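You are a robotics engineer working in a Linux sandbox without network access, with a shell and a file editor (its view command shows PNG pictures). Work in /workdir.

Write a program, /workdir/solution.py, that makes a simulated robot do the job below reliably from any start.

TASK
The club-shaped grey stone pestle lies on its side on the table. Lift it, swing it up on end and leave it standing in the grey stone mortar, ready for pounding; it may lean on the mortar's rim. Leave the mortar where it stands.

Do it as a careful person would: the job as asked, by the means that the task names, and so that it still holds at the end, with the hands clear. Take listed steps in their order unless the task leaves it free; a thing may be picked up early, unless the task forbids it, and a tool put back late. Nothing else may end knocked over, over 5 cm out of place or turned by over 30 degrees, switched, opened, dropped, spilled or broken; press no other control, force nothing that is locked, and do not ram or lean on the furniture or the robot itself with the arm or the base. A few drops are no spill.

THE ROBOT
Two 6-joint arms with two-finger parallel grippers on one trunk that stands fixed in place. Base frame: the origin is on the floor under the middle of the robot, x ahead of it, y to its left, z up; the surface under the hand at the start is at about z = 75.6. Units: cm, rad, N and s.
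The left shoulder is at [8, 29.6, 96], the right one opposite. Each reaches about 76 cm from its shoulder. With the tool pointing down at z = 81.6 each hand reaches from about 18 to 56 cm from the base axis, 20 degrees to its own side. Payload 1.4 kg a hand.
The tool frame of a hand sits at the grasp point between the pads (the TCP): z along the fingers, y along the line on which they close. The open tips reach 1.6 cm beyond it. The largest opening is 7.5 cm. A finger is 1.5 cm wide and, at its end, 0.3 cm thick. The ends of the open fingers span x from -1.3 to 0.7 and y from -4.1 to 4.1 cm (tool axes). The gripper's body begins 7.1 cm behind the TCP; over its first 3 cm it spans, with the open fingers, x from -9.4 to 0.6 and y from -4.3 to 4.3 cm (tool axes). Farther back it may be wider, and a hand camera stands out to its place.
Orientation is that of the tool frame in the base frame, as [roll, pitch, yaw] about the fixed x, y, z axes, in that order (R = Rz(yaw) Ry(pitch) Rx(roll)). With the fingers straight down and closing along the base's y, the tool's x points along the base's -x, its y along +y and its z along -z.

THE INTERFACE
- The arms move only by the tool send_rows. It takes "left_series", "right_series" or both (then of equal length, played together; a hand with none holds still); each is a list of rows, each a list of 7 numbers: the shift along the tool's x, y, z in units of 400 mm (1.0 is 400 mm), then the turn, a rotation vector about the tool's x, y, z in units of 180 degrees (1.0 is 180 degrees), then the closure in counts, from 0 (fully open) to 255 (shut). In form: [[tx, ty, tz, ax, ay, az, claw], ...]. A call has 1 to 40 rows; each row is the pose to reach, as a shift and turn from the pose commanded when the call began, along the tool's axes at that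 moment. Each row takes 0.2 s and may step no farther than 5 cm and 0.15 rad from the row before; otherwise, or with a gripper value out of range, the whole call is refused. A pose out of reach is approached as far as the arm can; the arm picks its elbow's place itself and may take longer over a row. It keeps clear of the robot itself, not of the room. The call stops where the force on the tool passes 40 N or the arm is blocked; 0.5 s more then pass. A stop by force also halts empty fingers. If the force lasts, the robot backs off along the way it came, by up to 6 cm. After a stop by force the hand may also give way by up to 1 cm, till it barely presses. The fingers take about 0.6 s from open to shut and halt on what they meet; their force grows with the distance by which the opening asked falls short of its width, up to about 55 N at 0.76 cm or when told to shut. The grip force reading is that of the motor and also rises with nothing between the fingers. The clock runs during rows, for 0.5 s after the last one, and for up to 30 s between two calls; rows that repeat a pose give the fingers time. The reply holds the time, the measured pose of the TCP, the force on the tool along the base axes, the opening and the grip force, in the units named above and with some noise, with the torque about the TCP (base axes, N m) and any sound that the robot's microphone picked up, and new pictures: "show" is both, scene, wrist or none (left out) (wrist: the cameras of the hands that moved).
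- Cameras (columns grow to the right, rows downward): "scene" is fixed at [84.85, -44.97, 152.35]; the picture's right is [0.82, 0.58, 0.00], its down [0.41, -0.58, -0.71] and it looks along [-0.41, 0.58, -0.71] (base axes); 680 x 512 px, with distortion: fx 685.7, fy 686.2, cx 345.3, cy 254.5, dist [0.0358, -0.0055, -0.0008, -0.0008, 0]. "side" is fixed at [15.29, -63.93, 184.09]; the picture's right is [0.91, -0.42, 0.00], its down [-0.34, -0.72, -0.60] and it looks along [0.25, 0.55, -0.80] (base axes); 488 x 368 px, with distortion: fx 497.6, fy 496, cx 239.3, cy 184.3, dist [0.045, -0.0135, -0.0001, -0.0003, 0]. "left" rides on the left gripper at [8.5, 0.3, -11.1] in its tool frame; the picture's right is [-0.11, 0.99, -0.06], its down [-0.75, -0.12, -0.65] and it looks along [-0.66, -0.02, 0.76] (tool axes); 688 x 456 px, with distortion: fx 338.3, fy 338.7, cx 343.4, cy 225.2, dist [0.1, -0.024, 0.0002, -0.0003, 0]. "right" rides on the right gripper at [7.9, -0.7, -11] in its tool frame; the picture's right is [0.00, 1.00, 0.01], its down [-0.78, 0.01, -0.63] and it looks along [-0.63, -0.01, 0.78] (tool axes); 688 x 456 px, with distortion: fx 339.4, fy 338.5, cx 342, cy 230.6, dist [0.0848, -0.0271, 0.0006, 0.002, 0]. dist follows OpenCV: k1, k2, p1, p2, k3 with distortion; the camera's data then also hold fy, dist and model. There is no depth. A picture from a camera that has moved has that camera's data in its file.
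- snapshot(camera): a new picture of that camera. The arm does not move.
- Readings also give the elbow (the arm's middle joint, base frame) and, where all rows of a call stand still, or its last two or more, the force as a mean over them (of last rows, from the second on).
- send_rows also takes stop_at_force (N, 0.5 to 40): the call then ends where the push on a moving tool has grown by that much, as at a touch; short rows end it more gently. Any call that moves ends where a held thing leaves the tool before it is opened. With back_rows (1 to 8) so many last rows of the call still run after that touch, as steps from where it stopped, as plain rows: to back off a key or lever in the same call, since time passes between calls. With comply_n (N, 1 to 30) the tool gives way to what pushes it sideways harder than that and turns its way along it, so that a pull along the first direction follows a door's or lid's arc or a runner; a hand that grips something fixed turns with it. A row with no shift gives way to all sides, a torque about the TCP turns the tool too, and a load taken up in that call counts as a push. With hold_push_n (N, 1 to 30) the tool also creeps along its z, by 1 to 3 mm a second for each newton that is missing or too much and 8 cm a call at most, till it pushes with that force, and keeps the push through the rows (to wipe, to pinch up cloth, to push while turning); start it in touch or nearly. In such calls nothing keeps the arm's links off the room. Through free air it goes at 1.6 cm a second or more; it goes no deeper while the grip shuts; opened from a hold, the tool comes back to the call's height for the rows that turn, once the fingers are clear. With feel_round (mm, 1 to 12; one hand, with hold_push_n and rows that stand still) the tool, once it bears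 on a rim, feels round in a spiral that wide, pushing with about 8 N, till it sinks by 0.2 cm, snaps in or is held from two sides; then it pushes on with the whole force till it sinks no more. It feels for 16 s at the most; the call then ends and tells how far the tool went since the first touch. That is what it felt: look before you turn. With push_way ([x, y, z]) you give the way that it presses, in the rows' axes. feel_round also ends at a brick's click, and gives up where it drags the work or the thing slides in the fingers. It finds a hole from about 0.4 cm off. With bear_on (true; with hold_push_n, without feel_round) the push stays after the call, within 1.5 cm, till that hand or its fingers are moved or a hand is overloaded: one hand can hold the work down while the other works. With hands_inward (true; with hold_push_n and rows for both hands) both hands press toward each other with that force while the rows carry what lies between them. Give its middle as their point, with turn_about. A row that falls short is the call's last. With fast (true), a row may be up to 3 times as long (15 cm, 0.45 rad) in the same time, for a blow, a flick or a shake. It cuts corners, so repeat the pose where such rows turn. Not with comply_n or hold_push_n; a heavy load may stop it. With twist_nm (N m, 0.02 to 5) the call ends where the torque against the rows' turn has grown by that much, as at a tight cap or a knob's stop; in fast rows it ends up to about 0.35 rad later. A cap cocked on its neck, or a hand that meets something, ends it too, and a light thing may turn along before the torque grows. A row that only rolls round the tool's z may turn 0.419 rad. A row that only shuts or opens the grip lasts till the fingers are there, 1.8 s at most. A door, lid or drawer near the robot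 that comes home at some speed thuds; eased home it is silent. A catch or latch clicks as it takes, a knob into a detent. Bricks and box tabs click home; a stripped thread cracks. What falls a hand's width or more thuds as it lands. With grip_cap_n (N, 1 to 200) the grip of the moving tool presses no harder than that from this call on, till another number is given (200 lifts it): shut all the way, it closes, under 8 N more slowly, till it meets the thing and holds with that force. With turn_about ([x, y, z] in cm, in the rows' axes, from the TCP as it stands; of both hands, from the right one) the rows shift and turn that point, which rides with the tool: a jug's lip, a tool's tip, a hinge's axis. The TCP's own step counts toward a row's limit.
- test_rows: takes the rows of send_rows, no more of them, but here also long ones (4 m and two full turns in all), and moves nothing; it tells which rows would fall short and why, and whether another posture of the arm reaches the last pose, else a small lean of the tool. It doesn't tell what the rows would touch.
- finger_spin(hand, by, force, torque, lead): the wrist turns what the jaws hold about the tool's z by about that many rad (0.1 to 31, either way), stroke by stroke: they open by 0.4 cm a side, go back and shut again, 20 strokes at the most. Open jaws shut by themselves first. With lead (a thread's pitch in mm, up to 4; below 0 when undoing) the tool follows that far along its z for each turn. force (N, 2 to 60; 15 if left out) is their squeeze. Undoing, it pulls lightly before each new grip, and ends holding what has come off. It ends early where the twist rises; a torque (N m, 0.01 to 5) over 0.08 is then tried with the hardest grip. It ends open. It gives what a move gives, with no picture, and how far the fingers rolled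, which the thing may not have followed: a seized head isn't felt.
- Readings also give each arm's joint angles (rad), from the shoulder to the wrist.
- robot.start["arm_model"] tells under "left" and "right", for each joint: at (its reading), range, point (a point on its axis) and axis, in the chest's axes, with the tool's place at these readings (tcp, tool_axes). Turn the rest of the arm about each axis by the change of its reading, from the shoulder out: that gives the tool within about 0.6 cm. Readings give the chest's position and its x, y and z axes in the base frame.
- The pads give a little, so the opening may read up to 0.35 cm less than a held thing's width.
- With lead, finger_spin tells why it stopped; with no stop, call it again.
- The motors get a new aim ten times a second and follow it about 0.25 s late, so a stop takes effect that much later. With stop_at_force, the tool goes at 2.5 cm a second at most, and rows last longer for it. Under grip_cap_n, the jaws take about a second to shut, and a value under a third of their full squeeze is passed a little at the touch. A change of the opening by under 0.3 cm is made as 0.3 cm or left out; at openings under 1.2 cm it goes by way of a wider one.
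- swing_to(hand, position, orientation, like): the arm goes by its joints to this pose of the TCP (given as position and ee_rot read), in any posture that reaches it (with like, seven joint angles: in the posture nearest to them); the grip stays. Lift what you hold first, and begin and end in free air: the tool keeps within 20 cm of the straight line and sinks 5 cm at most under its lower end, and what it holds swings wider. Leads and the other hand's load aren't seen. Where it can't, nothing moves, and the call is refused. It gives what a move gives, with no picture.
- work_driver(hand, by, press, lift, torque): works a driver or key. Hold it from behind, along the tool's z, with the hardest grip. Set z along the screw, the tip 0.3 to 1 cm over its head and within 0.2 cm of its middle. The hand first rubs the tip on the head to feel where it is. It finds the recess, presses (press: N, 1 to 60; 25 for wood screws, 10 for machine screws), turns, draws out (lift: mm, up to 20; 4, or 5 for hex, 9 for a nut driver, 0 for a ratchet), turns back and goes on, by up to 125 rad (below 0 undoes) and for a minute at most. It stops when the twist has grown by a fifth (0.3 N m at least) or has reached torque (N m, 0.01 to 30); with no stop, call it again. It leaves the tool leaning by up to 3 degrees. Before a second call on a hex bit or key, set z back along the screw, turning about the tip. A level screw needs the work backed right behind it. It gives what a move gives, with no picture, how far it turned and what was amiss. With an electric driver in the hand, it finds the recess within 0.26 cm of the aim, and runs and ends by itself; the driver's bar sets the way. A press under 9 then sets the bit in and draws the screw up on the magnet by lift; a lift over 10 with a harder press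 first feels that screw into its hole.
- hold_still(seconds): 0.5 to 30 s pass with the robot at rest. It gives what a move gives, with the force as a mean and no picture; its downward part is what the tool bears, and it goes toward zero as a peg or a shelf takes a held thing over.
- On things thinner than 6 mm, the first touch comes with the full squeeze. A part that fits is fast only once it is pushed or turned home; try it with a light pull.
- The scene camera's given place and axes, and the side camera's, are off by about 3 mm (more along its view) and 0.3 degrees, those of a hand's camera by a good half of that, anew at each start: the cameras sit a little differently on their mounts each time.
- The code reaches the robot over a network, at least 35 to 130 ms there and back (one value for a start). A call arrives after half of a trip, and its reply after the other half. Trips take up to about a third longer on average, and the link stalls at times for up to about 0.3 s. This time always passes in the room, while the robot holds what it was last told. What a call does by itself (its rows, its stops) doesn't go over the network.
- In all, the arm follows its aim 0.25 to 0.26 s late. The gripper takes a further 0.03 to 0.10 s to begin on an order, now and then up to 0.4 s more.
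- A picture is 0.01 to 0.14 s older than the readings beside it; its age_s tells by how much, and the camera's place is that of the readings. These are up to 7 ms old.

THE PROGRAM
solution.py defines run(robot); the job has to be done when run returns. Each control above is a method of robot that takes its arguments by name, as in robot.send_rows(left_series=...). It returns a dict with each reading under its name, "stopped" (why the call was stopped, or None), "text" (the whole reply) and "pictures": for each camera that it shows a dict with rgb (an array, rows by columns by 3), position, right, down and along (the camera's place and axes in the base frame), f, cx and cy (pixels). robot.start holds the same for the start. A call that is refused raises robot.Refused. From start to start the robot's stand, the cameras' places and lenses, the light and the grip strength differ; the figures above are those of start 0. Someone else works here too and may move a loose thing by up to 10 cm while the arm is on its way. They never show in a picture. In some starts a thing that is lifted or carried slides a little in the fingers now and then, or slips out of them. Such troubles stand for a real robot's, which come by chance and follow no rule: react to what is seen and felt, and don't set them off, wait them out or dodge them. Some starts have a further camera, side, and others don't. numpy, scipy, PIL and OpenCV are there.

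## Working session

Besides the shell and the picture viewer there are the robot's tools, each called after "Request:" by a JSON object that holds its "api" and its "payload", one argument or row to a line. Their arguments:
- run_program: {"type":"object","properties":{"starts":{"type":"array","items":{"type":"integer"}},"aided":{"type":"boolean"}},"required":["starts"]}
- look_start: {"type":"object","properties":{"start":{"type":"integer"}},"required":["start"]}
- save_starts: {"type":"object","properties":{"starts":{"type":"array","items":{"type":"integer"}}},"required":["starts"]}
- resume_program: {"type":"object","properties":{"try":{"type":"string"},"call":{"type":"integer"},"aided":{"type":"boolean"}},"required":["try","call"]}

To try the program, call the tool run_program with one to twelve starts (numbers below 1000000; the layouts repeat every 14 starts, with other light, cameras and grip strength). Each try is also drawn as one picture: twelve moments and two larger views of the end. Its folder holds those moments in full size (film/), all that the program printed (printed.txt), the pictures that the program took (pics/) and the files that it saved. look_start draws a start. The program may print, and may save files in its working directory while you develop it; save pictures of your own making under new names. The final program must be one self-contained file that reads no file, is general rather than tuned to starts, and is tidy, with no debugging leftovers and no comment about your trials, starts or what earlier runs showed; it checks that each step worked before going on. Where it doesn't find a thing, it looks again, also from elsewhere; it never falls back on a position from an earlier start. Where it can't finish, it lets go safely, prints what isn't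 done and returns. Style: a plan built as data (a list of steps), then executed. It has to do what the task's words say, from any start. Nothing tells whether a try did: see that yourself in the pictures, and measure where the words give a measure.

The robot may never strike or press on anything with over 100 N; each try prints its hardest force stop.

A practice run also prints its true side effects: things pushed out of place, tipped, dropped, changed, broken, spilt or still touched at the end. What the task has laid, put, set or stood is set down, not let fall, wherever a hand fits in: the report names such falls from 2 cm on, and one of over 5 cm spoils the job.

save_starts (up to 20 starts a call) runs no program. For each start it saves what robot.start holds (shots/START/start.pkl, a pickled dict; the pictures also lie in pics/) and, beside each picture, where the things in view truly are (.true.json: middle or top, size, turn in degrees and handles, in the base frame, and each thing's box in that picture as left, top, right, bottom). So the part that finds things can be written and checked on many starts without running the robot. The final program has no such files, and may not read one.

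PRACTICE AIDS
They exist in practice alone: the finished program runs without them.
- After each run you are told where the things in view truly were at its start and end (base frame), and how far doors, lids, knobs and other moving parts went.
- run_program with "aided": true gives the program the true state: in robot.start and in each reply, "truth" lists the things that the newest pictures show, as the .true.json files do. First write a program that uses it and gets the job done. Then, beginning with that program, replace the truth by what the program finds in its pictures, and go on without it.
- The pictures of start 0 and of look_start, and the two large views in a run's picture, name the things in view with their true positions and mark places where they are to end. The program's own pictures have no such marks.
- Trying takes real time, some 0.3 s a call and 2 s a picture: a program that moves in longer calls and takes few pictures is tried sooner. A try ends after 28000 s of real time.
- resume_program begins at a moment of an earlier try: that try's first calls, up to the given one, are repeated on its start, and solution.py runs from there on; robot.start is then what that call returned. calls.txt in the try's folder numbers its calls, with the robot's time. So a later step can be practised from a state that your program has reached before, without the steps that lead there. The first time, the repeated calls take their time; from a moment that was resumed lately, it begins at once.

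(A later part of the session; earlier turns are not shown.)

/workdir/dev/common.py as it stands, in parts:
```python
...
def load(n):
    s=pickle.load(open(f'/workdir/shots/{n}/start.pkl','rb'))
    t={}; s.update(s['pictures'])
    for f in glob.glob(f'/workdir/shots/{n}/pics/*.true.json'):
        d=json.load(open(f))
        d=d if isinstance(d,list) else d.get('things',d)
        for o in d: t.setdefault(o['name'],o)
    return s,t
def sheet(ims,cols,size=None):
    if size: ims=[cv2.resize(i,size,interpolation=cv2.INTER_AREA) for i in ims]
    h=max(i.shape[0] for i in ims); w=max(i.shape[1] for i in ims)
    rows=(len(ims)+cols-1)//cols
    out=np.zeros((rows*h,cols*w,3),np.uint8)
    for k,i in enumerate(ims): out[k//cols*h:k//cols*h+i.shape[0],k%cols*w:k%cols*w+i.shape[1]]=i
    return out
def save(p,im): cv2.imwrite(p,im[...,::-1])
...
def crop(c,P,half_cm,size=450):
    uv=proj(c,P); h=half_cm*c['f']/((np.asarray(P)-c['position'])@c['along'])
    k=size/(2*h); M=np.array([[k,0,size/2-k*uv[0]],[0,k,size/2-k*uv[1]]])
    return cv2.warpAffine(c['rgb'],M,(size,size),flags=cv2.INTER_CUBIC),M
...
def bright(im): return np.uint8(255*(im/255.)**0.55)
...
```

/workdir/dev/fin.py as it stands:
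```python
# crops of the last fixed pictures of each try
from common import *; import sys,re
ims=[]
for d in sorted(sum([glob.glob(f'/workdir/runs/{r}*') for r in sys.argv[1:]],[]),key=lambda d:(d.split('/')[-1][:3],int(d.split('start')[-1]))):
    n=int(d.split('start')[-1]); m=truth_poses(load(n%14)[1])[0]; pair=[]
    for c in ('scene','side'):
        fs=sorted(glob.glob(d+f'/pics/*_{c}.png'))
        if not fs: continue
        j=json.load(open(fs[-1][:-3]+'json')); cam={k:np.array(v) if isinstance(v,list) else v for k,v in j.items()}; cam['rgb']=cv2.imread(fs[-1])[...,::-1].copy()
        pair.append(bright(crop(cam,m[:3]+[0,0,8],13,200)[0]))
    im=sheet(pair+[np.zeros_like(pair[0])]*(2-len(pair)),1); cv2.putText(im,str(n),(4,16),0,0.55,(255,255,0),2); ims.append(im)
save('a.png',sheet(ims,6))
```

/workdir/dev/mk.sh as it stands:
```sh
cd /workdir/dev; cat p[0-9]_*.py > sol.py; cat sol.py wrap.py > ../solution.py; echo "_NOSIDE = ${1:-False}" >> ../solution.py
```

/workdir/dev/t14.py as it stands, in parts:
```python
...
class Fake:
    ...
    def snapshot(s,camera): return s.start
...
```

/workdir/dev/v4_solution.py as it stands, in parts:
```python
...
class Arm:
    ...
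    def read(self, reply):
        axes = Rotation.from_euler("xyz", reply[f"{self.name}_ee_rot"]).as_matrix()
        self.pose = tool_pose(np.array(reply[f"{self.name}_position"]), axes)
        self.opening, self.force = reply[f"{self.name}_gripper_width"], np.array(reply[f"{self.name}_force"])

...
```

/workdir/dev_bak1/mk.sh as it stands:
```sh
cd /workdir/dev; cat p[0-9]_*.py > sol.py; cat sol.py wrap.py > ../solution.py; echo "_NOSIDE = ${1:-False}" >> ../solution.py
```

View /workdir/dev/a.png

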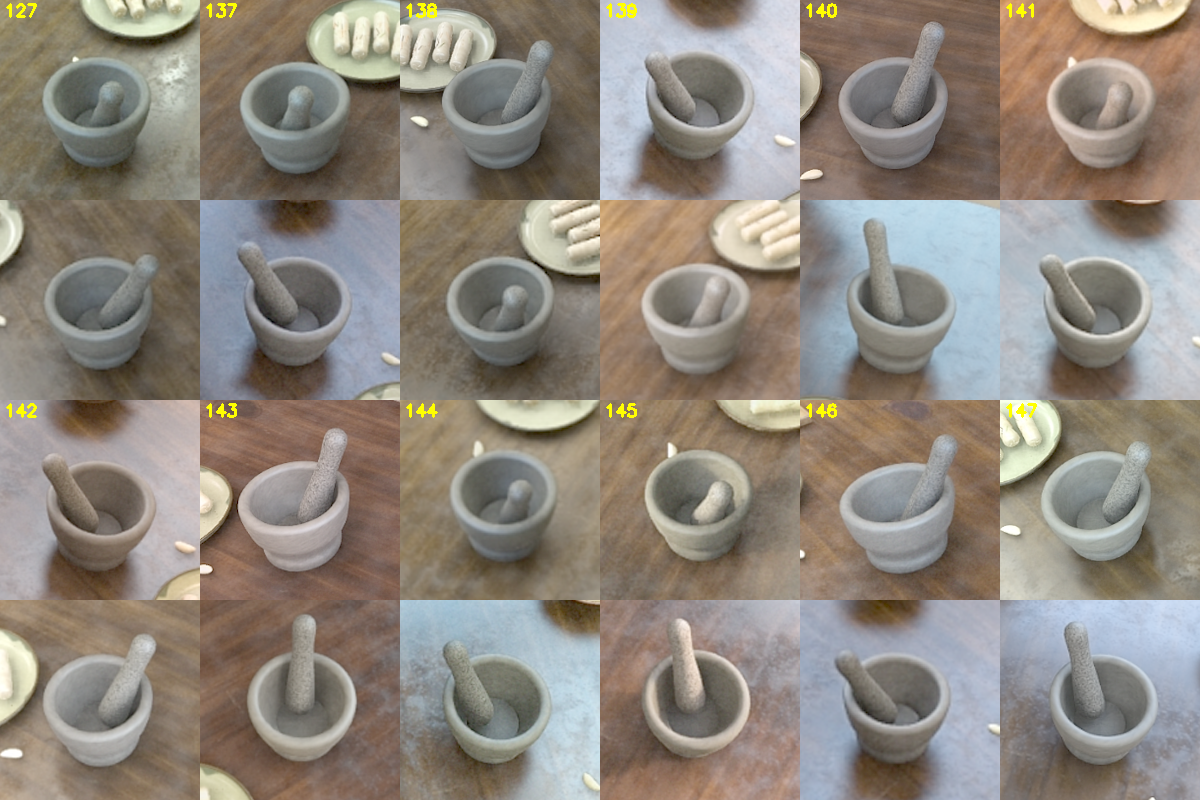

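Request:
{"api": "run_program", "payload": {
  "starts": [31416,88123,140009,205558,333331,410764,499999,561803,642017,777778,853211,987654]
}}

```text
start 31416: the program ran to its end; ended at 222 s after 125 calls; force stops 0; side effects: none; picture: runs/040_start31416/film.png
truly, at the start (base frame, cm): pestle middle [57.8, 18.0, 77.3], turned -84.0 degrees; stone mortar middle [60.8, 1.6, 80.0], turned -76.0 degrees; spring roll middle [60.4, -21.4, 77.3], turned -123.0 degrees; spring roll middle [58.9, -18.0, 77.3], turned -130.0 degrees; dinner plate middle [62.3, -21.3, 76.6], turned -125.0 degrees; spring roll middle [63.7, -21.9, 77.3], turned -126.0 degrees; spring roll middle [65.7, -24.6, 77.3], turned -119.0 degrees; spring roll wrapper middle [69.6, -51.1, 77.3], its own corners [[59.8, -44.2, 77.3], [62.7, -60.9, 77.3], [79.4, -58.1, 77.3], [76.5, -41.3, 77.3]], 100% lying open; rolling board middle [69.6, -51.1, 76.5], turned -84.0 degrees; garlic clove middle [70.4, -5.9, 76.0], turned -53.0 degrees
truly, at the end (base frame, cm): pestle middle [57.2, 3.6, 85.3], turned -126.0 degrees; stone mortar middle [60.8, 1.6, 80.0], turned -76.0 degrees
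draw the left hand back
draw the right hand back
find the mortar and the pestle
draw the right hand back
reach over the pestle
straddle the pestle
grip the pestle
lift the pestle
carry the pestle nearer
lay the pestle down
let go
draw the right hand back
reach over the pestle
straddle the pestle
grip the pestle
lift the pestle
swing the pestle up on end
raise it above the rim
bring it over the mortar
lower it to the mortar's floor
seat it near the rim
lean it on the rim
let go
back off
draw the left hand back
see that the pestle stands
Done: the pestle stands in the mortar, leaning 24 degrees.

start 88123: the program ran to its end; ended at 198 s after 120 calls; force stops 0; side effects: none; picture: runs/040_start88123/film.png
truly, at the start (base frame, cm): pestle middle [62.6, 10.4, 76.8], turned -85.0 degrees; stone mortar middle [64.9, -5.6, 79.5], turned -78.0 degrees
truly, at the end (base frame, cm): pestle middle [61.5, -3.2, 84.8], turned -122.0 degrees; stone mortar middle [64.8, -5.5, 79.5], turned -78.0 degrees
draw the left hand back
draw the right hand back
find the mortar and the pestle
draw the right hand back
reach over the pestle
straddle the pestle
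grip the pestle
lift the pestle
carry the pestle nearer
lay the pestle down
let go
draw the right hand back
reach over the pestle
straddle the pestle
grip the pestle
lift the pestle
swing the pestle up on end
raise it above the rim
bring it over the mortar
lower it to the mortar's floor
seat it near the rim
lean it on the rim
let go
back off
draw the left hand back
see that the pestle stands
Done: the pestle stands in the mortar, leaning 20 degrees.

start 140009: the program ran to its end; ended at 287 s after 170 calls; force stops 0; side effects: none; picture: runs/040_start140009/film.png
truly, at the start (base frame, cm): pestle middle [63.8, 13.3, 77.9], turned -86.0 degrees; stone mortar middle [65.6, -2.2, 80.7], turned -90.0 degrees; spring roll middle [66.3, -23.6, 78.0], turned -136.0 degrees; spring roll middle [67.4, -27.1, 78.0], turned -129.0 degrees; dinner plate middle [69.3, -27.3, 77.3], turned -131.0 degrees; spring roll middle [70.7, -28.0, 78.0], turned -132.0 degrees; spring roll middle [72.3, -30.9, 78.0], turned -125.0 degrees; garlic clove middle [75.5, -11.0, 76.7], turned -55.0 degrees; spring roll wrapper middle [73.0, -56.2, 78.0], its own corners [[63.5, -48.9, 78.0], [65.7, -65.8, 78.0], [82.6, -63.5, 78.0], [80.3, -46.6, 78.0]], 100% lying open; rolling board middle [73.0, -56.2, 77.1], turned -86.0 degrees
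truly, at the end (base frame, cm): pestle middle [61.9, -0.4, 85.9], turned -111.0 degrees; stone mortar middle [65.6, -2.2, 80.7], turned -90.0 degrees
draw the left hand back
draw the right hand back
find the mortar and the pestle
draw the right hand back
reach over the pestle
straddle the pestle
grip the pestle
lift the pestle
carry the pestle nearer
lay the pestle down
let go
draw the right hand back
reach over the pestle
straddle the pestle
grip the pestle
lift the pestle
swing the pestle up on end
raise it above the rim
bring it over the mortar
lower it to the mortar's floor
seat it near the rim
lean it on the rim
let go
back off
draw the left hand back
see that the pestle stands
That didn't work: the pestle doesn't stand in the mortar
draw the left hand back
draw the right hand back
find the mortar and the pestle
reach for the slumped pestle
grip it lightly
swing it upright
let go
back off
draw the left hand back
see that the pestle stands
Done: the pestle stands in the mortar, leaning 24 degrees.

start 205558: the program ran to its end; ended at 369 s after 205 calls; force stops 0; side effects: none; picture: runs/040_start205558/film.png
truly, at the start (base frame, cm): pestle middle [58.4, 5.7, 78.5], turned -94.0 degrees; stone mortar middle [56.8, -9.4, 81.2], turned -95.0 degrees; spring roll middle [62.5, -39.5, 78.5], turned -66.0 degrees; spring roll middle [66.2, -39.6, 78.5], turned -59.0 degrees; dinner plate middle [67.0, -37.9, 77.8], turned -61.0 degrees; spring roll middle [68.1, -36.8, 78.5], turned -62.0 degrees; garlic clove middle [66.7, -20.0, 77.2], turned -63.0 degrees; spring roll middle [71.4, -36.2, 78.5], turned -55.0 degrees; spring roll wrapper middle [58.1, -64.4, 78.3], its own corners [[49.6, -55.9, 78.3], [49.5, -72.9, 78.3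], [66.5, -72.9, 78.3], [66.6, -55.9, 78.3]], 100% lying open; rolling board middle [58.1, -64.4, 77.6], turned -94.0 degrees
truly, at the end (base frame, cm): pestle middle [53.8, -6.5, 86.5], turned -157.0 degrees; stone mortar middle [56.8, -9.4, 81.2], turned -95.0 degrees; spring roll middle [62.5, -39.5, 78.5], turned -66.0 degrees; spring roll wrapper middle [58.1, -64.4, 78.3], its own corners [[49.6, -55.9, 78.3], [49.5, -72.9, 78.3], [66.5, -72.9, 78.3], [66.6, -55.9, 78.3]], 100% lying open; rolling board middle [58.1, -64.4, 77.6], turned -94.0 degrees
draw the left hand back
draw the right hand back
find the mortar and the pestle
draw the right hand back
reach over the pestle
straddle the pestle
grip the pestle
lift the pestle
carry the pestle nearer
lay the pestle down
let go
draw the right hand back
reach over the pestle
straddle the pestle
grip the pestle
lift the pestle
swing the pestle up on end
That didn't work: stopped in row 12 (left hand): the held thing left the tool; the commanded pose is now the measured one
open the fingers
draw the left hand back
draw the right hand back
find the mortar and the pestle
draw the right hand back
reach over the pestle
straddle the pestle
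grip the pestle
lift the pestle
carry the pestle nearer
lay the pestle down
let go
draw the right hand back
reach over the pestle
straddle the pestle
grip the pestle
lift the pestle
swing the pestle up on end
That didn't work: stopped in row 10 (left hand): the held thing left the tool; the commanded pose is now the measured one
open the fingers
draw the left hand back
draw the right hand back
find the mortar and the pestle
draw the right hand back
reach over the pestle
straddle the pestle
grip the pestle
lift the pestle
swing the pestle up on end
raise it above the rim
bring it over the mortar
lower it to the mortar's floor
seat it near the rim
lean it on the rim
let go
back off
draw the left hand back
see that the pestle stands
Done: the pestle stands in the mortar, leaning 23 degrees.

start 333331: the program ran to its end; ended at 211 s after 123 calls; force stops 0; side effects: none; picture: runs/040_start333331/film.png
truly, at the start (base frame, cm): pestle middle [63.0, 1.7, 77.3], turned -96.0 degrees; stone mortar middle [61.6, -12.8, 80.0], turned -94.0 degrees; spring roll middle [58.2, -36.7, 77.3], turned -155.0 degrees
truly, at the end (base frame, cm): pestle middle [58.9, -9.8, 85.3], turned -130.0 degrees; stone mortar middle [61.6, -12.8, 80.0], turned -94.0 degrees; spring roll middle [58.2, -40.4, 77.3], turned -148.0 degrees; spring roll middle [58.2, -36.7, 77.3], turned -155.0 degrees; dinner plate middle [59.9, -41.2, 76.6], turned -150.0 degrees; spring roll middle [61.0, -42.3, 77.3], turned -151.0 degrees; spring roll middle [61.7, -45.6, 77.3], turned -144.0 degrees
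draw the left hand back
draw the right hand back
find the mortar and the pestle
draw the right hand back
reach over the pestle
straddle the pestle
grip the pestle
lift the pestle
carry the pestle nearer
lay the pestle down
let go
draw the right hand back
reach over the pestle
straddle the pestle
grip the pestle
lift the pestle
swing the pestle up on end
raise it above the rim
bring it over the mortar
lower it to the mortar's floor
seat it near the rim
lean it on the rim
let go
back off
draw the left hand back
see that the pestle stands
Done: the pestle stands in the mortar, leaning 19 degrees.

start 410764: the program ran to its end; ended at 197 s after 124 calls; force stops 0; side effects: none; picture: runs/040_start410764/film.png
truly, at the start (base frame, cm): pestle middle [60.3, 6.7, 78.0], turned -87.0 degrees; stone mortar middle [60.7, -8.7, 80.7], turned -90.0 degrees; spring roll middle [68.3, -35.4, 78.0], turned -51.0 degrees; spring roll middle [71.9, -34.5, 78.0], turned -44.0 degrees; dinner plate middle [72.2, -32.7, 77.3], turned -46.0 degrees; spring roll middle [73.0, -31.3, 78.0], turned -47.0 degrees; garlic clove middle [71.9, -17.8, 76.7], turned -56.0 degrees; spring roll middle [76.1, -29.9, 78.0], turned -40.0 degrees; mango chunk middle [78.6, 15.3, 78.2], turned 161.0 degrees; small speckled bowl middle [80.1, 14.8, 78.9], turned -79.0 degrees
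truly, at the end (base frame, cm): pestle middle [57.1, -6.6, 86.1], turned -122.0 degrees; stone mortar middle [60.6, -8.7, 80.7], turned -90.0 degrees
draw the left hand back
draw the right hand back
find the mortar and the pestle
draw the right hand back
reach over the pestle
straddle the pestle
grip the pestle
lift the pestle
carry the pestle nearer
lay the pestle down
let go
draw the right hand back
reach over the pestle
straddle the pestle
grip the pestle
lift the pestle
swing the pestle up on end
raise it above the rim
bring it over the mortar
lower it to the mortar's floor
seat it near the rim
lean it on the rim
let go
back off
draw the left hand back
see that the pestle stands
Done: the pestle stands in the mortar, leaning 21 degrees.

start 499999: the program ran to its end; ended at 220 s after 129 calls; force stops 0; side effects: none; picture: runs/040_start499999/film.png
truly, at the start (base frame, cm): pestle middle [61.2, -0.6, 77.3], turned -94.0 degrees; stone mortar middle [60.3, -17.2, 80.0], turned -76.0 degrees
truly, at the end (base frame, cm): pestle middle [57.2, -14.4, 85.3], turned -128.0 degrees; stone mortar middle [60.3, -17.2, 80.0], turned -76.0 degrees; spring roll middle [60.2, -36.6, 77.3], turned -108.0 degrees
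draw the left hand back
draw the right hand back
find the mortar and the pestle
draw the left hand back
reach over the pestle
straddle the pestle
grip the pestle
lift the pestle
carry the pestle nearer
lay the pestle down
let go
draw the right hand back
reach over the pestle
straddle the pestle
grip the pestle
lift the pestle
swing the pestle up on end
raise it above the rim
bring it over the mortar
lower it to the mortar's floor
seat it near the rim
lean it on the rim
let go
back off
draw the left hand back
see that the pestle stands
Done: the pestle stands in the mortar, leaning 20 degrees.

start 561803: the program ran to its end; ended at 195 s after 119 calls; force stops 0; side effects: none; picture: runs/040_start561803/film.png
truly, at the start (base frame, cm): pestle middle [64.3, 6.9, 78.0], turned -88.0 degrees; stone mortar middle [65.8, -8.0, 80.7], turned -75.0 degrees; spring roll middle [65.2, -32.3, 78.0], turned -63.0 degrees; spring roll middle [68.9, -32.2, 78.0], turned -56.0 degrees; dinner plate middle [69.6, -30.5, 77.3], turned -58.0 degrees; spring roll middle [70.7, -29.4, 78.0], turned -59.0 degrees; spring roll middle [74.0, -28.6, 78.0], turned -52.0 degrees; garlic clove middle [75.5, -17.7, 76.7], turned -57.0 degrees; mango chunk middle [81.1, 18.4, 78.2], turned 127.0 degrees
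truly, at the end (base frame, cm): pestle middle [62.7, -5.3, 86.0], turned -117.0 degrees; stone mortar middle [65.8, -8.0, 80.7], turned -75.0 degrees
draw the left hand back
draw the right hand back
find the mortar and the pestle
draw the right hand back
reach over the pestle
straddle the pestle
grip the pestle
lift the pestle
carry the pestle nearer
lay the pestle down
let go
draw the right hand back
reach over the pestle
straddle the pestle
grip the pestle
lift the pestle
swing the pestle up on end
raise it above the rim
bring it over the mortar
lower it to the mortar's floor
seat it near the rim
lean it on the rim
let go
back off
draw the left hand back
see that the pestle stands
Done: the pestle stands in the mortar, leaning 25 degrees.

start 642017: the program ran to its end; ended at 244 s after 141 calls; force stops 0; side effects: none; picture: runs/040_start642017/film.png
truly, at the start (base frame, cm): pestle middle [63.0, 1.7, 77.3], turned -96.0 degrees; stone mortar middle [61.6, -12.8, 80.0], turned -94.0 degrees; spring roll middle [58.2, -36.7, 77.3], turned -155.0 degrees
truly, at the end (base frame, cm): pestle middle [57.6, -14.4, 85.3], turned -105.0 degrees; stone mortar middle [61.4, -13.0, 80.0], turned -96.0 degrees; spring roll middle [58.2, -40.4, 77.3], turned -148.0 degrees; spring roll middle [58.2, -36.7, 77.3], turned -155.0 degrees; dinner plate middle [59.9, -41.2, 76.6], turned -150.0 degrees; spring roll middle [61.0, -42.3, 77.3], turned -151.0 degrees; spring roll middle [61.7, -45.6, 77.3], turned -144.0 degrees
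draw the left hand back
draw the right hand back
find the mortar and the pestle
draw the right hand back
reach over the pestle
That didn't work: the planned grip doesn't suit the way the pestle lies
draw the right hand back
reach over the pestle
straddle the pestle
grip the pestle
lift the pestle
carry the pestle nearer
lay the pestle down
let go
draw the left hand back
reach over the pestle
straddle the pestle
grip the pestle
lift the pestle
swing the pestle up on end
raise it above the rim
bring it over the mortar
lower it to the mortar's floor
seat it near the rim
lean it on the rim
let go
back off
draw the right hand back
see that the pestle stands
Done: the pestle stands in the mortar, leaning 24 degrees.

start 777778: the program ran to its end; ended at 201 s after 118 calls; force stops 0; side effects: none; picture: runs/040_start777778/film.png
truly, at the start (base frame, cm): pestle middle [63.2, 17.1, 78.5], turned -83.0 degrees; stone mortar middle [65.9, 0.1, 81.2], turned -85.0 degrees; spring roll middle [79.6, -20.0, 78.5], turned -137.0 degrees; spring roll middle [78.9, -16.3, 78.5], turned -144.0 degrees; spring roll wrapper middle [76.3, -51.8, 78.5], its own corners [[66.4, -45.1, 78.5], [69.6, -61.8, 78.5], [86.3, -58.6, 78.5], [83.1, -41.9, 78.5]], 100% lying open; rolling board middle [76.3, -51.8, 77.6], turned -83.0 degrees; dinner plate middle [81.4, -20.3, 77.8], turned -139.0 degrees; garlic clove middle [76.3, -6.6, 77.2], turned -52.0 degrees; spring roll middle [82.7, -21.2, 78.5], turned -140.0 degrees
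truly, at the end (base frame, cm): pestle middle [62.4, 2.3, 86.5], turned -117.0 degrees; stone mortar middle [65.9, 0.1, 81.2], turned -85.0 degrees
draw the left hand back
draw the right hand back
find the mortar and the pestle
draw the right hand back
reach over the pestle
straddle the pestle
grip the pestle
lift the pestle
carry the pestle nearer
lay the pestle down
let go
draw the right hand back
reach over the pestle
straddle the pestle
grip the pestle
lift the pestle
swing the pestle up on end
raise it above the rim
bring it over the mortar
lower it to the mortar's floor
seat it near the rim
lean it on the rim
let go
back off
draw the left hand back
see that the pestle stands
Done: the pestle stands in the mortar, leaning 20 degrees.

start 853211: the program ran to its end; ended at 282 s after 171 calls; force stops 0; side effects: none; picture: runs/040_start853211/film.png
truly, at the start (base frame, cm): pestle middle [63.8, 13.3, 77.9], turned -86.0 degrees; stone mortar middle [65.6, -2.2, 80.7], turned -90.0 degrees; spring roll middle [66.3, -23.6, 78.0], turned -136.0 degrees; spring roll middle [67.4, -27.1, 78.0], turned -129.0 degrees; dinner plate middle [69.3, -27.3, 77.3], turned -131.0 degrees; spring roll middle [70.7, -28.0, 78.0], turned -132.0 degrees; spring roll middle [72.3, -30.9, 78.0], turned -125.0 degrees; garlic clove middle [75.5, -11.0, 76.7], turned -55.0 degrees; spring roll wrapper middle [73.0, -56.2, 78.0], its own corners [[63.5, -48.9, 78.0], [65.7, -65.8, 78.0], [82.6, -63.5, 78.0], [80.3, -46.6, 78.0]], 100% lying open; rolling board middle [73.0, -56.2, 77.1], turned -86.0 degrees
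truly, at the end (base frame, cm): pestle middle [62.1, -0.2, 85.9], turned -102.0 degrees; stone mortar middle [65.6, -2.2, 80.7], turned -90.0 degrees
draw the left hand back
draw the right hand back
find the mortar and the pestle
draw the right hand back
reach over the pestle
straddle the pestle
grip the pestle
lift the pestle
carry the pestle nearer
lay the pestle down
let go
draw the right hand back
reach over the pestle
straddle the pestle
grip the pestle
lift the pestle
swing the pestle up on end
raise it above the rim
bring it over the mortar
lower it to the mortar's floor
seat it near the rim
lean it on the rim
let go
back off
draw the left hand back
see that the pestle stands
That didn't work: the pestle doesn't stand in the mortar
draw the left hand back
draw the right hand back
find the mortar and the pestle
reach for the slumped pestle
grip it lightly
swing it upright
let go
back off
draw the left hand back
see that the pestle stands
Done: the pestle stands in the mortar, leaning 26 degrees.

start 987654: the program ran to its end; ended at 205 s after 123 calls; force stops 0; side effects: none; picture: runs/040_start987654/film.png
truly, at the start (base frame, cm): pestle middle [58.4, 5.7, 78.5], turned -94.0 degrees; stone mortar middle [56.8, -9.4, 81.2], turned -95.0 degrees; spring roll middle [62.5, -39.5, 78.5], turned -66.0 degrees; spring roll middle [66.2, -39.6, 78.5], turned -59.0 degrees; dinner plate middle [67.0, -37.9, 77.8], turned -61.0 degrees; spring roll middle [68.1, -36.8, 78.5], turned -62.0 degrees; garlic clove middle [66.7, -20.0, 77.2], turned -63.0 degrees; spring roll middle [71.4, -36.2, 78.5], turned -55.0 degrees; spring roll wrapper middle [58.1, -64.4, 78.3], its own corners [[49.6, -55.9, 78.3], [49.5, -72.9, 78.3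], [66.5, -72.9, 78.3], [66.6, -55.9, 78.3]], 100% lying open; rolling board middle [58.1, -64.4, 77.6], turned -94.0 degrees
truly, at the end (base frame, cm): pestle middle [53.8, -6.4, 86.4], turned -133.0 degrees; stone mortar middle [56.8, -9.3, 81.2], turned -94.0 degrees; spring roll middle [62.5, -39.5, 78.5], turned -66.0 degrees; spring roll wrapper middle [58.1, -64.4, 78.3], its own corners [[49.6, -55.9, 78.3], [49.5, -72.9, 78.3], [66.5, -72.9, 78.3], [66.6, -55.9, 78.3]], 100% lying open; rolling board middle [58.1, -64.4, 77.6], turned -94.0 degrees
draw the left hand back
draw the right hand back
find the mortar and the pestle
draw the right hand back
reach over the pestle
straddle the pestle
grip the pestle
lift the pestle
carry the pestle nearer
lay the pestle down
let go
draw the right hand back
reach over the pestle
straddle the pestle
grip the pestle
lift the pestle
swing the pestle up on end
raise it above the rim
bring it over the mortar
lower it to the mortar's floor
seat it near the rim
lean it on the rim
let go
back off
draw the left hand back
see that the pestle stands
Done: the pestle stands in the mortar, leaning 24 degrees.
```

```bash
cd /workdir/dev && python - <<'E'
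from common import *
ims=[]
for d in ('040_start140009','040_start853211'):
    fs=sorted(glob.glob(f'/workdir/runs/{d}/pics/*.png')); names=[os.path.basename(f)[:-4] for f in fs]; print(names[-14:])
    for f in fs[-10:-6]:
        c=json.load(open(f[:-4]+'.json')); c={k:np.array(v) if isinstance(v,list) else v for k,v in c.items()}; c['rgb']=cv2.imread(f)[...,::-1].copy()
        ims.append(bright(cv2.resize(c['rgb'],(330,260)) if 'left' in f else cv2.resize(crop(c,[65.6,-2.2,84],14,330)[0][35:295],(330,260))))
    print(' '.join(l.split()[0]+':'+l.split()[1]+l.split()[3][1] for l in open(f'/workdir/runs/{d}/calls.txt').readlines()[88:124]))
save('a.png',sheet(ims,4))
E
```

```text
['096_side', '098_left', '099_scene', '100_side', '124_left', '131_left', '150_scene', '151_side', '152_scene', '153_side', '159_left', '161_left', '199_scene', '200_side']
89:150.3e 90:151.5e 91:152.7e 92:153.9e 93:155.1e 94:156.3e 95:157.5e 96:158.8e 97:159.9e 98:161.2e 99:162.4e 100:163.6e 101:164.8e 102:166.6e 103:166.7n 104:169.0e 105:170.2e 106:171.4e 107:172.6e 108:174.0e 109:174.1n 110:175.8e 111:177.2e 112:178.6e 113:180.1e 114:181.4e 115:182.9e 116:184.3e 117:185.7e 118:187.3e 119:188.9e 120:191.7e 121:194.7e 122:199.7e 123:203.3e 124:205.9o
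['096_side', '098_left', '099_scene', '100_side', '123_left', '127_left', '149_scene', '150_side', '151_scene', '152_side', '158_left', '161_left', '201_scene', '202_side']
89:146.6e 90:147.7e 91:148.9e 92:150.0e 93:151.3e 94:152.4e 95:153.6e 96:154.7e 97:155.9e 98:157.0e 99:158.2e 100:159.3e 101:161.1e 102:161.1n 103:163.1e 104:164.3e 105:165.8e 106:165.8n 107:167.5e 108:168.8e 109:170.2e 110:171.6e 111:172.9e 112:174.2e 113:175.6e 114:176.9e 115:178.3e 116:179.6e 117:181.2e 118:182.7e 119:185.7e 120:188.6e 121:193.4e 122:196.9e 123:199.5o 124:199.5n
```

View /workdir/dev/a.png

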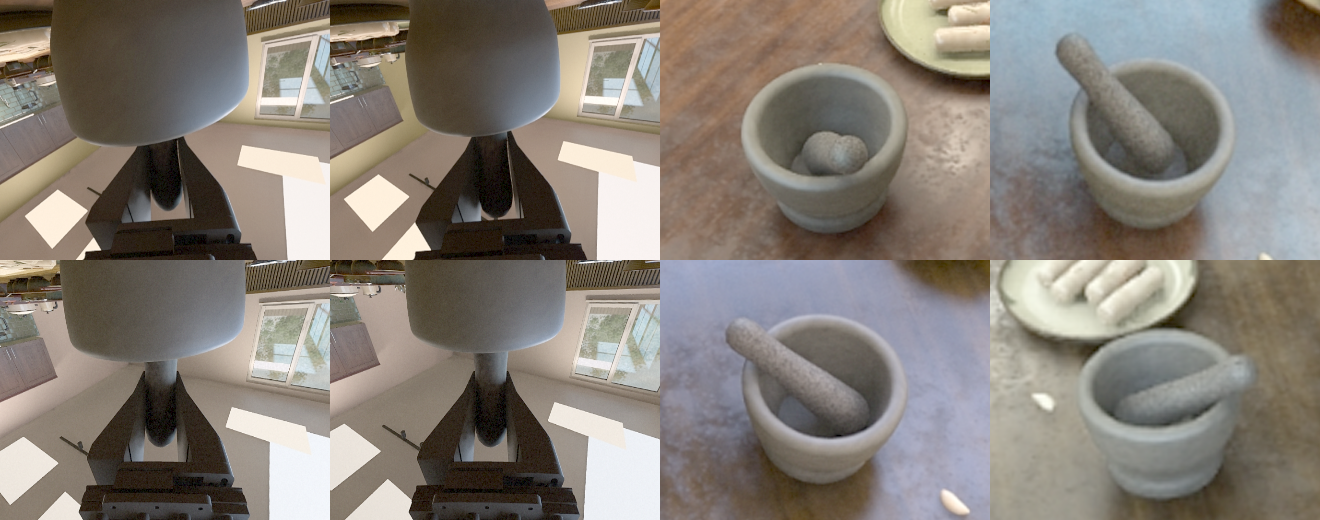

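```bash
cd /workdir && cmp solution.py dev/v4_solution.py && echo "v4 in place" && cat > solution.py <<'E'
def run(robot):
    s = robot.start
    print([s.get('left_' + k) for k in ('position', 'ee_rot', 'force', 'gripper_width')])
    seen = {}
    for camera in ('scene', 'side', 'left'):
        t = robot.snapshot(camera=camera).get('truth') or []
        for o in (t.get('things', []) if isinstance(t, dict) else t):
            seen[o['name']] = o
    for n in ('pestle', 'stone mortar'):
        print(n, [seen.get(n, {}).get(k) for k in ('centre', 'yaw', 'tilt')])
E
```

```text
v4 in place
```

Request:
{"api": "resume_program", "payload": {
  "try": "040_start853211",
  "call": 116,
  "aided": true
}}

```text
start 853211: the program ran to its end; ended at 180 s after 3 calls; force stops 0; side effects: pestle is still touched; picture: runs/041_start853211/film.png
truly, at the start (base frame, cm): pestle middle [63.8, 13.3, 77.9], turned -86.0 degrees; stone mortar middle [65.6, -2.2, 80.7], turned -90.0 degrees; spring roll middle [66.3, -23.6, 78.0], turned -136.0 degrees; spring roll middle [67.4, -27.1, 78.0], turned -129.0 degrees; dinner plate middle [69.3, -27.3, 77.3], turned -131.0 degrees; spring roll middle [70.7, -28.0, 78.0], turned -132.0 degrees; spring roll middle [72.3, -30.9, 78.0], turned -125.0 degrees; garlic clove middle [75.5, -11.0, 76.7], turned -55.0 degrees; spring roll wrapper middle [73.0, -56.2, 78.0], its own corners [[63.5, -48.9, 78.0], [65.7, -65.8, 78.0], [82.6, -63.5, 78.0], [80.3, -46.6, 78.0]], 100% lying open; rolling board middle [73.0, -56.2, 77.1], turned -86.0 degrees
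truly, at the end (base frame, cm): pestle middle [62.1, -0.1, 86.2], turned -112.0 degrees; stone mortar middle [65.6, -2.2, 80.7], turned -90.0 degrees; garlic clove middle [75.5, -11.0, 76.7], turned -55.0 degrees; spring roll middle [66.3, -23.6, 78.0], turned -136.0 degrees; spring roll middle [67.4, -27.1, 78.0], turned -129.0 degrees; dinner plate middle [69.3, -27.3, 77.3], turned -131.0 degrees; spring roll middle [70.7, -28.0, 78.0], turned -132.0 degrees; mango chunk middle [86.5, 18.5, 78.0], turned -94.0 degrees; mango chunk middle [85.3, 21.1, 78.1], turned 146.0 degrees; small speckled bowl middle [86.7, 20.2, 78.9], turned -94.0 degrees; spring roll middle [72.3, -30.9, 78.0], turned -125.0 degrees; mango chunk middle [88.1, 20.9, 77.9], turned 26.0 degrees
[[60.47, 0.63, 89.58], [-2.515, 1.492, -3.009], [9.7, -5.2, -4.9], 2.76]
pestle [[62.1, -0.1, 86.2], -112.0, 18]
stone mortar [[65.6, -2.2, 80.7], -90.0, 0]
```

Request:
{"api": "resume_program", "payload": {
  "try": "040_start140009",
  "call": 117,
  "aided": true
}}

```text
start 140009: the program ran to its end; ended at 186 s after 3 calls; force stops 0; side effects: pestle is still touched; picture: runs/042_start140009/film.png
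truly, at the start (base frame, cm): pestle middle [63.8, 13.3, 77.9], turned -86.0 degrees; stone mortar middle [65.6, -2.2, 80.7], turned -90.0 degrees; spring roll middle [66.3, -23.6, 78.0], turned -136.0 degrees; spring roll middle [67.4, -27.1, 78.0], turned -129.0 degrees; dinner plate middle [69.3, -27.3, 77.3], turned -131.0 degrees; spring roll middle [70.7, -28.0, 78.0], turned -132.0 degrees; spring roll middle [72.3, -30.9, 78.0], turned -125.0 degrees; garlic clove middle [75.5, -11.0, 76.7], turned -55.0 degrees; spring roll wrapper middle [73.0, -56.2, 78.0], its own corners [[63.5, -48.9, 78.0], [65.7, -65.8, 78.0], [82.6, -63.5, 78.0], [80.3, -46.6, 78.0]], 100% lying open; rolling board middle [73.0, -56.2, 77.1], turned -86.0 degrees
truly, at the end (base frame, cm): pestle middle [62.5, -0.3, 85.1], turned -116.0 degrees; stone mortar middle [65.6, -2.2, 80.7], turned -90.0 degrees; garlic clove middle [75.5, -11.0, 76.7], turned -55.0 degrees; spring roll middle [66.3, -23.6, 78.0], turned -136.0 degrees; spring roll middle [67.4, -27.1, 78.0], turned -129.0 degrees; dinner plate middle [69.3, -27.3, 77.3], turned -131.0 degrees; spring roll middle [70.7, -28.0, 78.0], turned -132.0 degrees; mango chunk middle [86.5, 18.5, 78.0], turned -94.0 degrees; mango chunk middle [85.3, 21.1, 78.1], turned 146.0 degrees; small speckled bowl middle [86.7, 20.2, 78.9], turned -94.0 degrees; spring roll middle [72.3, -30.9, 78.0], turned -125.0 degrees; mango chunk middle [88.1, 20.9, 77.9], turned 26.0 degrees
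[[60.8, 0.79, 87.88], [-1.571, 1.499, -2.072], [8.9, -4.0, -3.5], 2.8]
pestle [[62.5, -0.3, 85.1], -116.0, 41]
stone mortar [[65.6, -2.2, 80.7], -90.0, 0]
```

```bash
cd /workdir && cp dev/v4_solution.py solution.py && cmp solution.py runs/040_start987654/solution.py && echo restored
```

```text
restored
```

```bash
cd /workdir && cmp solution.py runs/040_start987654/solution.py && cmp solution.py runs/039_start127/solution.py && echo "tested file in place"; cd dev && python fin.py 040; cd ../runs; echo "slips: $(cat 039_*/printed.txt 040_*/printed.txt | grep -c 'left the tool') in $(grep -l 'left the tool' 039_*/printed.txt 040_*/printed.txt | wc -l) tries"; echo "done: $(grep -l '^Done' 039_*/printed.txt 040_*/printed.txt | wc -l)"; grep -h "^That" 039_*/printed.txt 040_*/printed.txt | grep -v "left the tool" | sort | uniq -c; echo "with side camera: $(ls 039_*/pics/000_side.png 040_*/pics/000_side.png | wc -l)"
```

```text
tested file in place
slips: 9 in 6 tries
done: 24
      2 That didn't work: the pestle doesn't stand in the mortar
      1 That didn't work: the planned grip doesn't suit the way the pestle lies
with side camera: 24
```

View /workdir/dev/a.png

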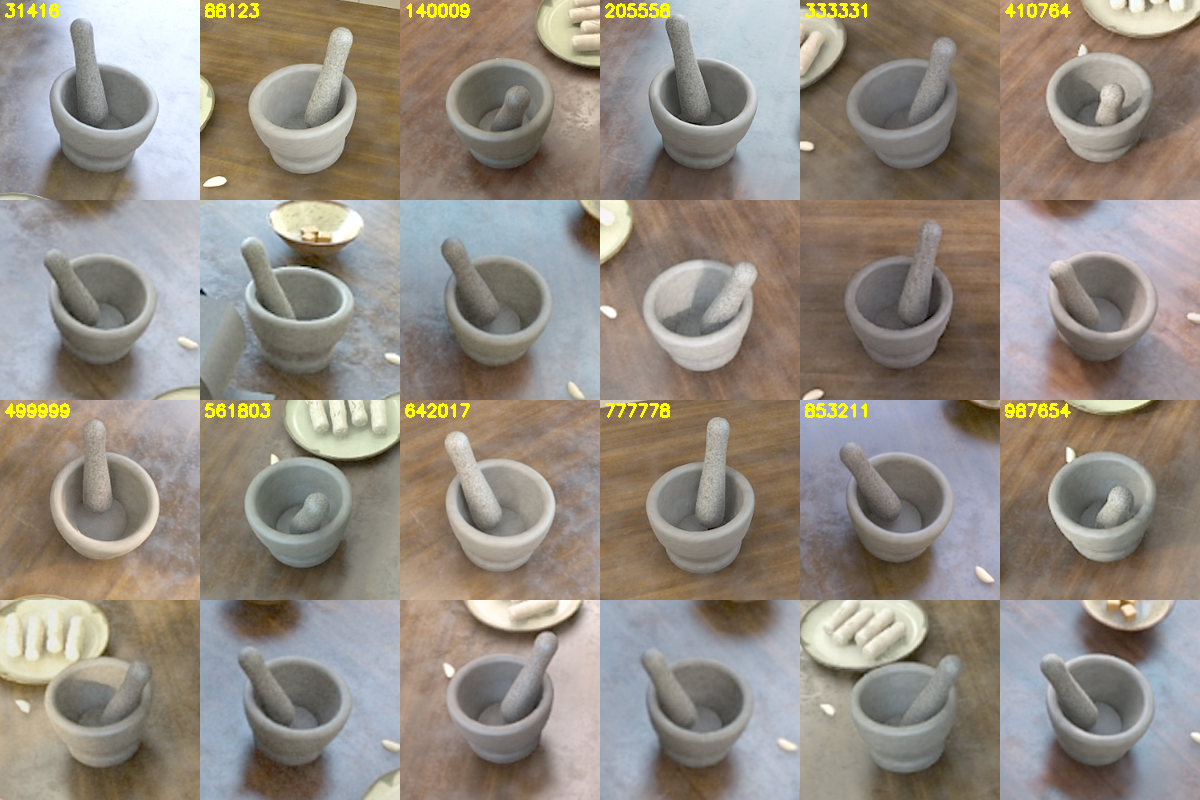

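```bash
cd /workdir/dev && cat p[0-9]_*.py | grep -v '#D$' | cmp - v4_solution.py && sh mk.sh True && tail -1 ../solution.py
```

```text
_NOSIDE = True
```

Request:
{"api": "run_program", "payload": {
  "starts": [26,5013,122,140009],
  "aided": true
}}

```text
start 26: the program ran to its end; ended at 328 s after 176 calls; force stops 0; side effects: none; picture: runs/043_start26/film.png
truly, at the start (base frame, cm): pestle middle [64.0, 13.9, 77.8], turned -88.0 degrees; stone mortar middle [66.0, -2.4, 80.6], turned -90.0 degrees; spring roll middle [65.2, -21.5, 77.9], turned -121.0 degrees; spring roll middle [67.3, -24.6, 77.9], turned -114.0 degrees; dinner plate middle [69.1, -24.3, 77.2], turned -116.0 degrees; spring roll middle [70.7, -24.6, 77.9], turned -117.0 degrees; spring roll middle [73.1, -27.0, 77.9], turned -110.0 degrees; spring roll wrapper middle [71.3, -55.9, 77.8], its own corners [[62.0, -48.3, 77.8], [63.7, -65.2, 77.8], [80.7, -63.4, 77.8], [78.9, -46.5, 77.8]], 100% lying open; garlic clove middle [75.0, -10.8, 76.6], turned -57.0 degrees; rolling board middle [71.3, -55.9, 77.0], turned -88.0 degrees
truly, at the end (base frame, cm): pestle middle [62.2, -0.7, 85.9], turned -115.0 degrees; stone mortar middle [65.9, -2.3, 80.6], turned -89.0 degrees

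start 5013: the program ran to its end; ended at 203 s after 119 calls; force stops 0; side effects: none; picture: runs/043_start5013/film.png
truly, at the start (base frame, cm): pestle middle [59.4, 4.9, 77.9], turned -89.0 degrees; stone mortar middle [58.9, -10.2, 80.7], turned -100.0 degrees; spring roll middle [65.3, -40.2, 78.0], turned -49.0 degrees; spring roll middle [68.8, -39.3, 78.0], turned -42.0 degrees; spring roll middle [69.8, -36.0, 78.0], turned -45.0 degrees; dinner plate middle [69.1, -37.4, 77.3], turned -44.0 degrees; garlic clove middle [69.9, -20.1, 76.7], turned -58.0 degrees; spring roll middle [72.8, -34.5, 78.0], turned -38.0 degrees; spring roll wrapper middle [65.1, -65.1, 77.9], its own corners [[55.9, -57.3, 77.9], [57.3, -74.2, 77.9], [74.3, -72.8, 77.9], [72.9, -55.9, 77.9]], 100% lying open; rolling board middle [65.1, -65.1, 77.1], turned -89.0 degrees
truly, at the end (base frame, cm): pestle middle [55.7, -7.6, 86.0], turned -127.0 degrees; stone mortar middle [58.9, -10.2, 80.7], turned -100.0 degrees

start 122: the program ran to its end; ended at 191 s after 115 calls; force stops 0; side effects: none; picture: runs/043_start122/film.png
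truly, at the start (base frame, cm): pestle middle [58.4, 5.7, 78.5], turned -94.0 degrees; stone mortar middle [56.8, -9.4, 81.2], turned -95.0 degrees; spring roll middle [62.5, -39.5, 78.5], turned -66.0 degrees; spring roll middle [66.2, -39.6, 78.5], turned -59.0 degrees; dinner plate middle [67.0, -37.9, 77.8], turned -61.0 degrees; spring roll middle [68.1, -36.8, 78.5], turned -62.0 degrees; garlic clove middle [66.7, -20.0, 77.2], turned -63.0 degrees; spring roll middle [71.4, -36.2, 78.5], turned -55.0 degrees; spring roll wrapper middle [58.1, -64.4, 78.3], its own corners [[49.6, -55.9, 78.3], [49.5, -72.9, 78.3], [66.5, -72.9, 78.3], [66.6, -55.9, 78.3]], 100% lying open; rolling board middle [58.1, -64.4, 77.6], turned -94.0 degrees
truly, at the end (base frame, cm): pestle middle [53.6, -6.8, 86.5], turned -127.0 degrees; stone mortar middle [56.8, -9.4, 81.2], turned -95.0 degrees; spring roll middle [62.5, -39.5, 78.5], turned -66.0 degrees; spring roll wrapper middle [58.1, -64.4, 78.3], its own corners [[49.6, -55.9, 78.3], [49.5, -72.9, 78.3], [66.5, -72.9, 78.3], [66.6, -55.9, 78.3]], 100% lying open; rolling board middle [58.1, -64.4, 77.6], turned -94.0 degrees

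start 140009: the program ran to its end; ended at 195 s after 117 calls; force stops 0; side effects: none; picture: runs/043_start140009/film.png
truly, at the start (base frame, cm): pestle middle [63.8, 13.3, 77.9], turned -86.0 degrees; stone mortar middle [65.6, -2.2, 80.7], turned -90.0 degrees; spring roll middle [66.3, -23.6, 78.0], turned -136.0 degrees; spring roll middle [67.4, -27.1, 78.0], turned -129.0 degrees; dinner plate middle [69.3, -27.3, 77.3], turned -131.0 degrees; spring roll middle [70.7, -28.0, 78.0], turned -132.0 degrees; spring roll middle [72.3, -30.9, 78.0], turned -125.0 degrees; garlic clove middle [75.5, -11.0, 76.7], turned -55.0 degrees; spring roll wrapper middle [73.0, -56.2, 78.0], its own corners [[63.5, -48.9, 78.0], [65.7, -65.8, 78.0], [82.6, -63.5, 78.0], [80.3, -46.6, 78.0]], 100% lying open; rolling board middle [73.0, -56.2, 77.1], turned -86.0 degrees
truly, at the end (base frame, cm): pestle middle [62.1, -0.1, 85.9], turned -114.0 degrees; stone mortar middle [65.6, -2.2, 80.7], turned -90.0 degrees
```

```bash
cd /workdir && cp dev/v4_solution.py solution.py && cmp solution.py runs/040_start987654/solution.py && echo "tested file restored"; for d in runs/043_*; do echo $d; grep -h "^That\|^Done\|^Not\|Error" $d/out.txt | cut -c1-120; done
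```

```text
tested file restored
runs/043_start122
Done: the pestle stands in the mortar, leaning 22 degrees.
runs/043_start140009
Done: the pestle stands in the mortar, leaning 25 degrees.
runs/043_start26
That didn't work: the pestle can't be stood in the mortar with this grip
Done: the pestle stands in the mortar, leaning 18 degrees.
runs/043_start5013
Done: the pestle stands in the mortar, leaning 19 degrees.
```

```bash
cd /workdir && cmp solution.py dev/v4_solution.py && echo "identical to tested version" && python3 -c "import ast;ast.parse(open('solution.py').read());print('parses')" && wc -l solution.py && (grep -n -E "open\(|truth|imwrite|pickle|\.save\(" solution.py || echo "no file access or aids")
```

```text
identical to tested version
parses
1337 solution.py
no file access or aids
```

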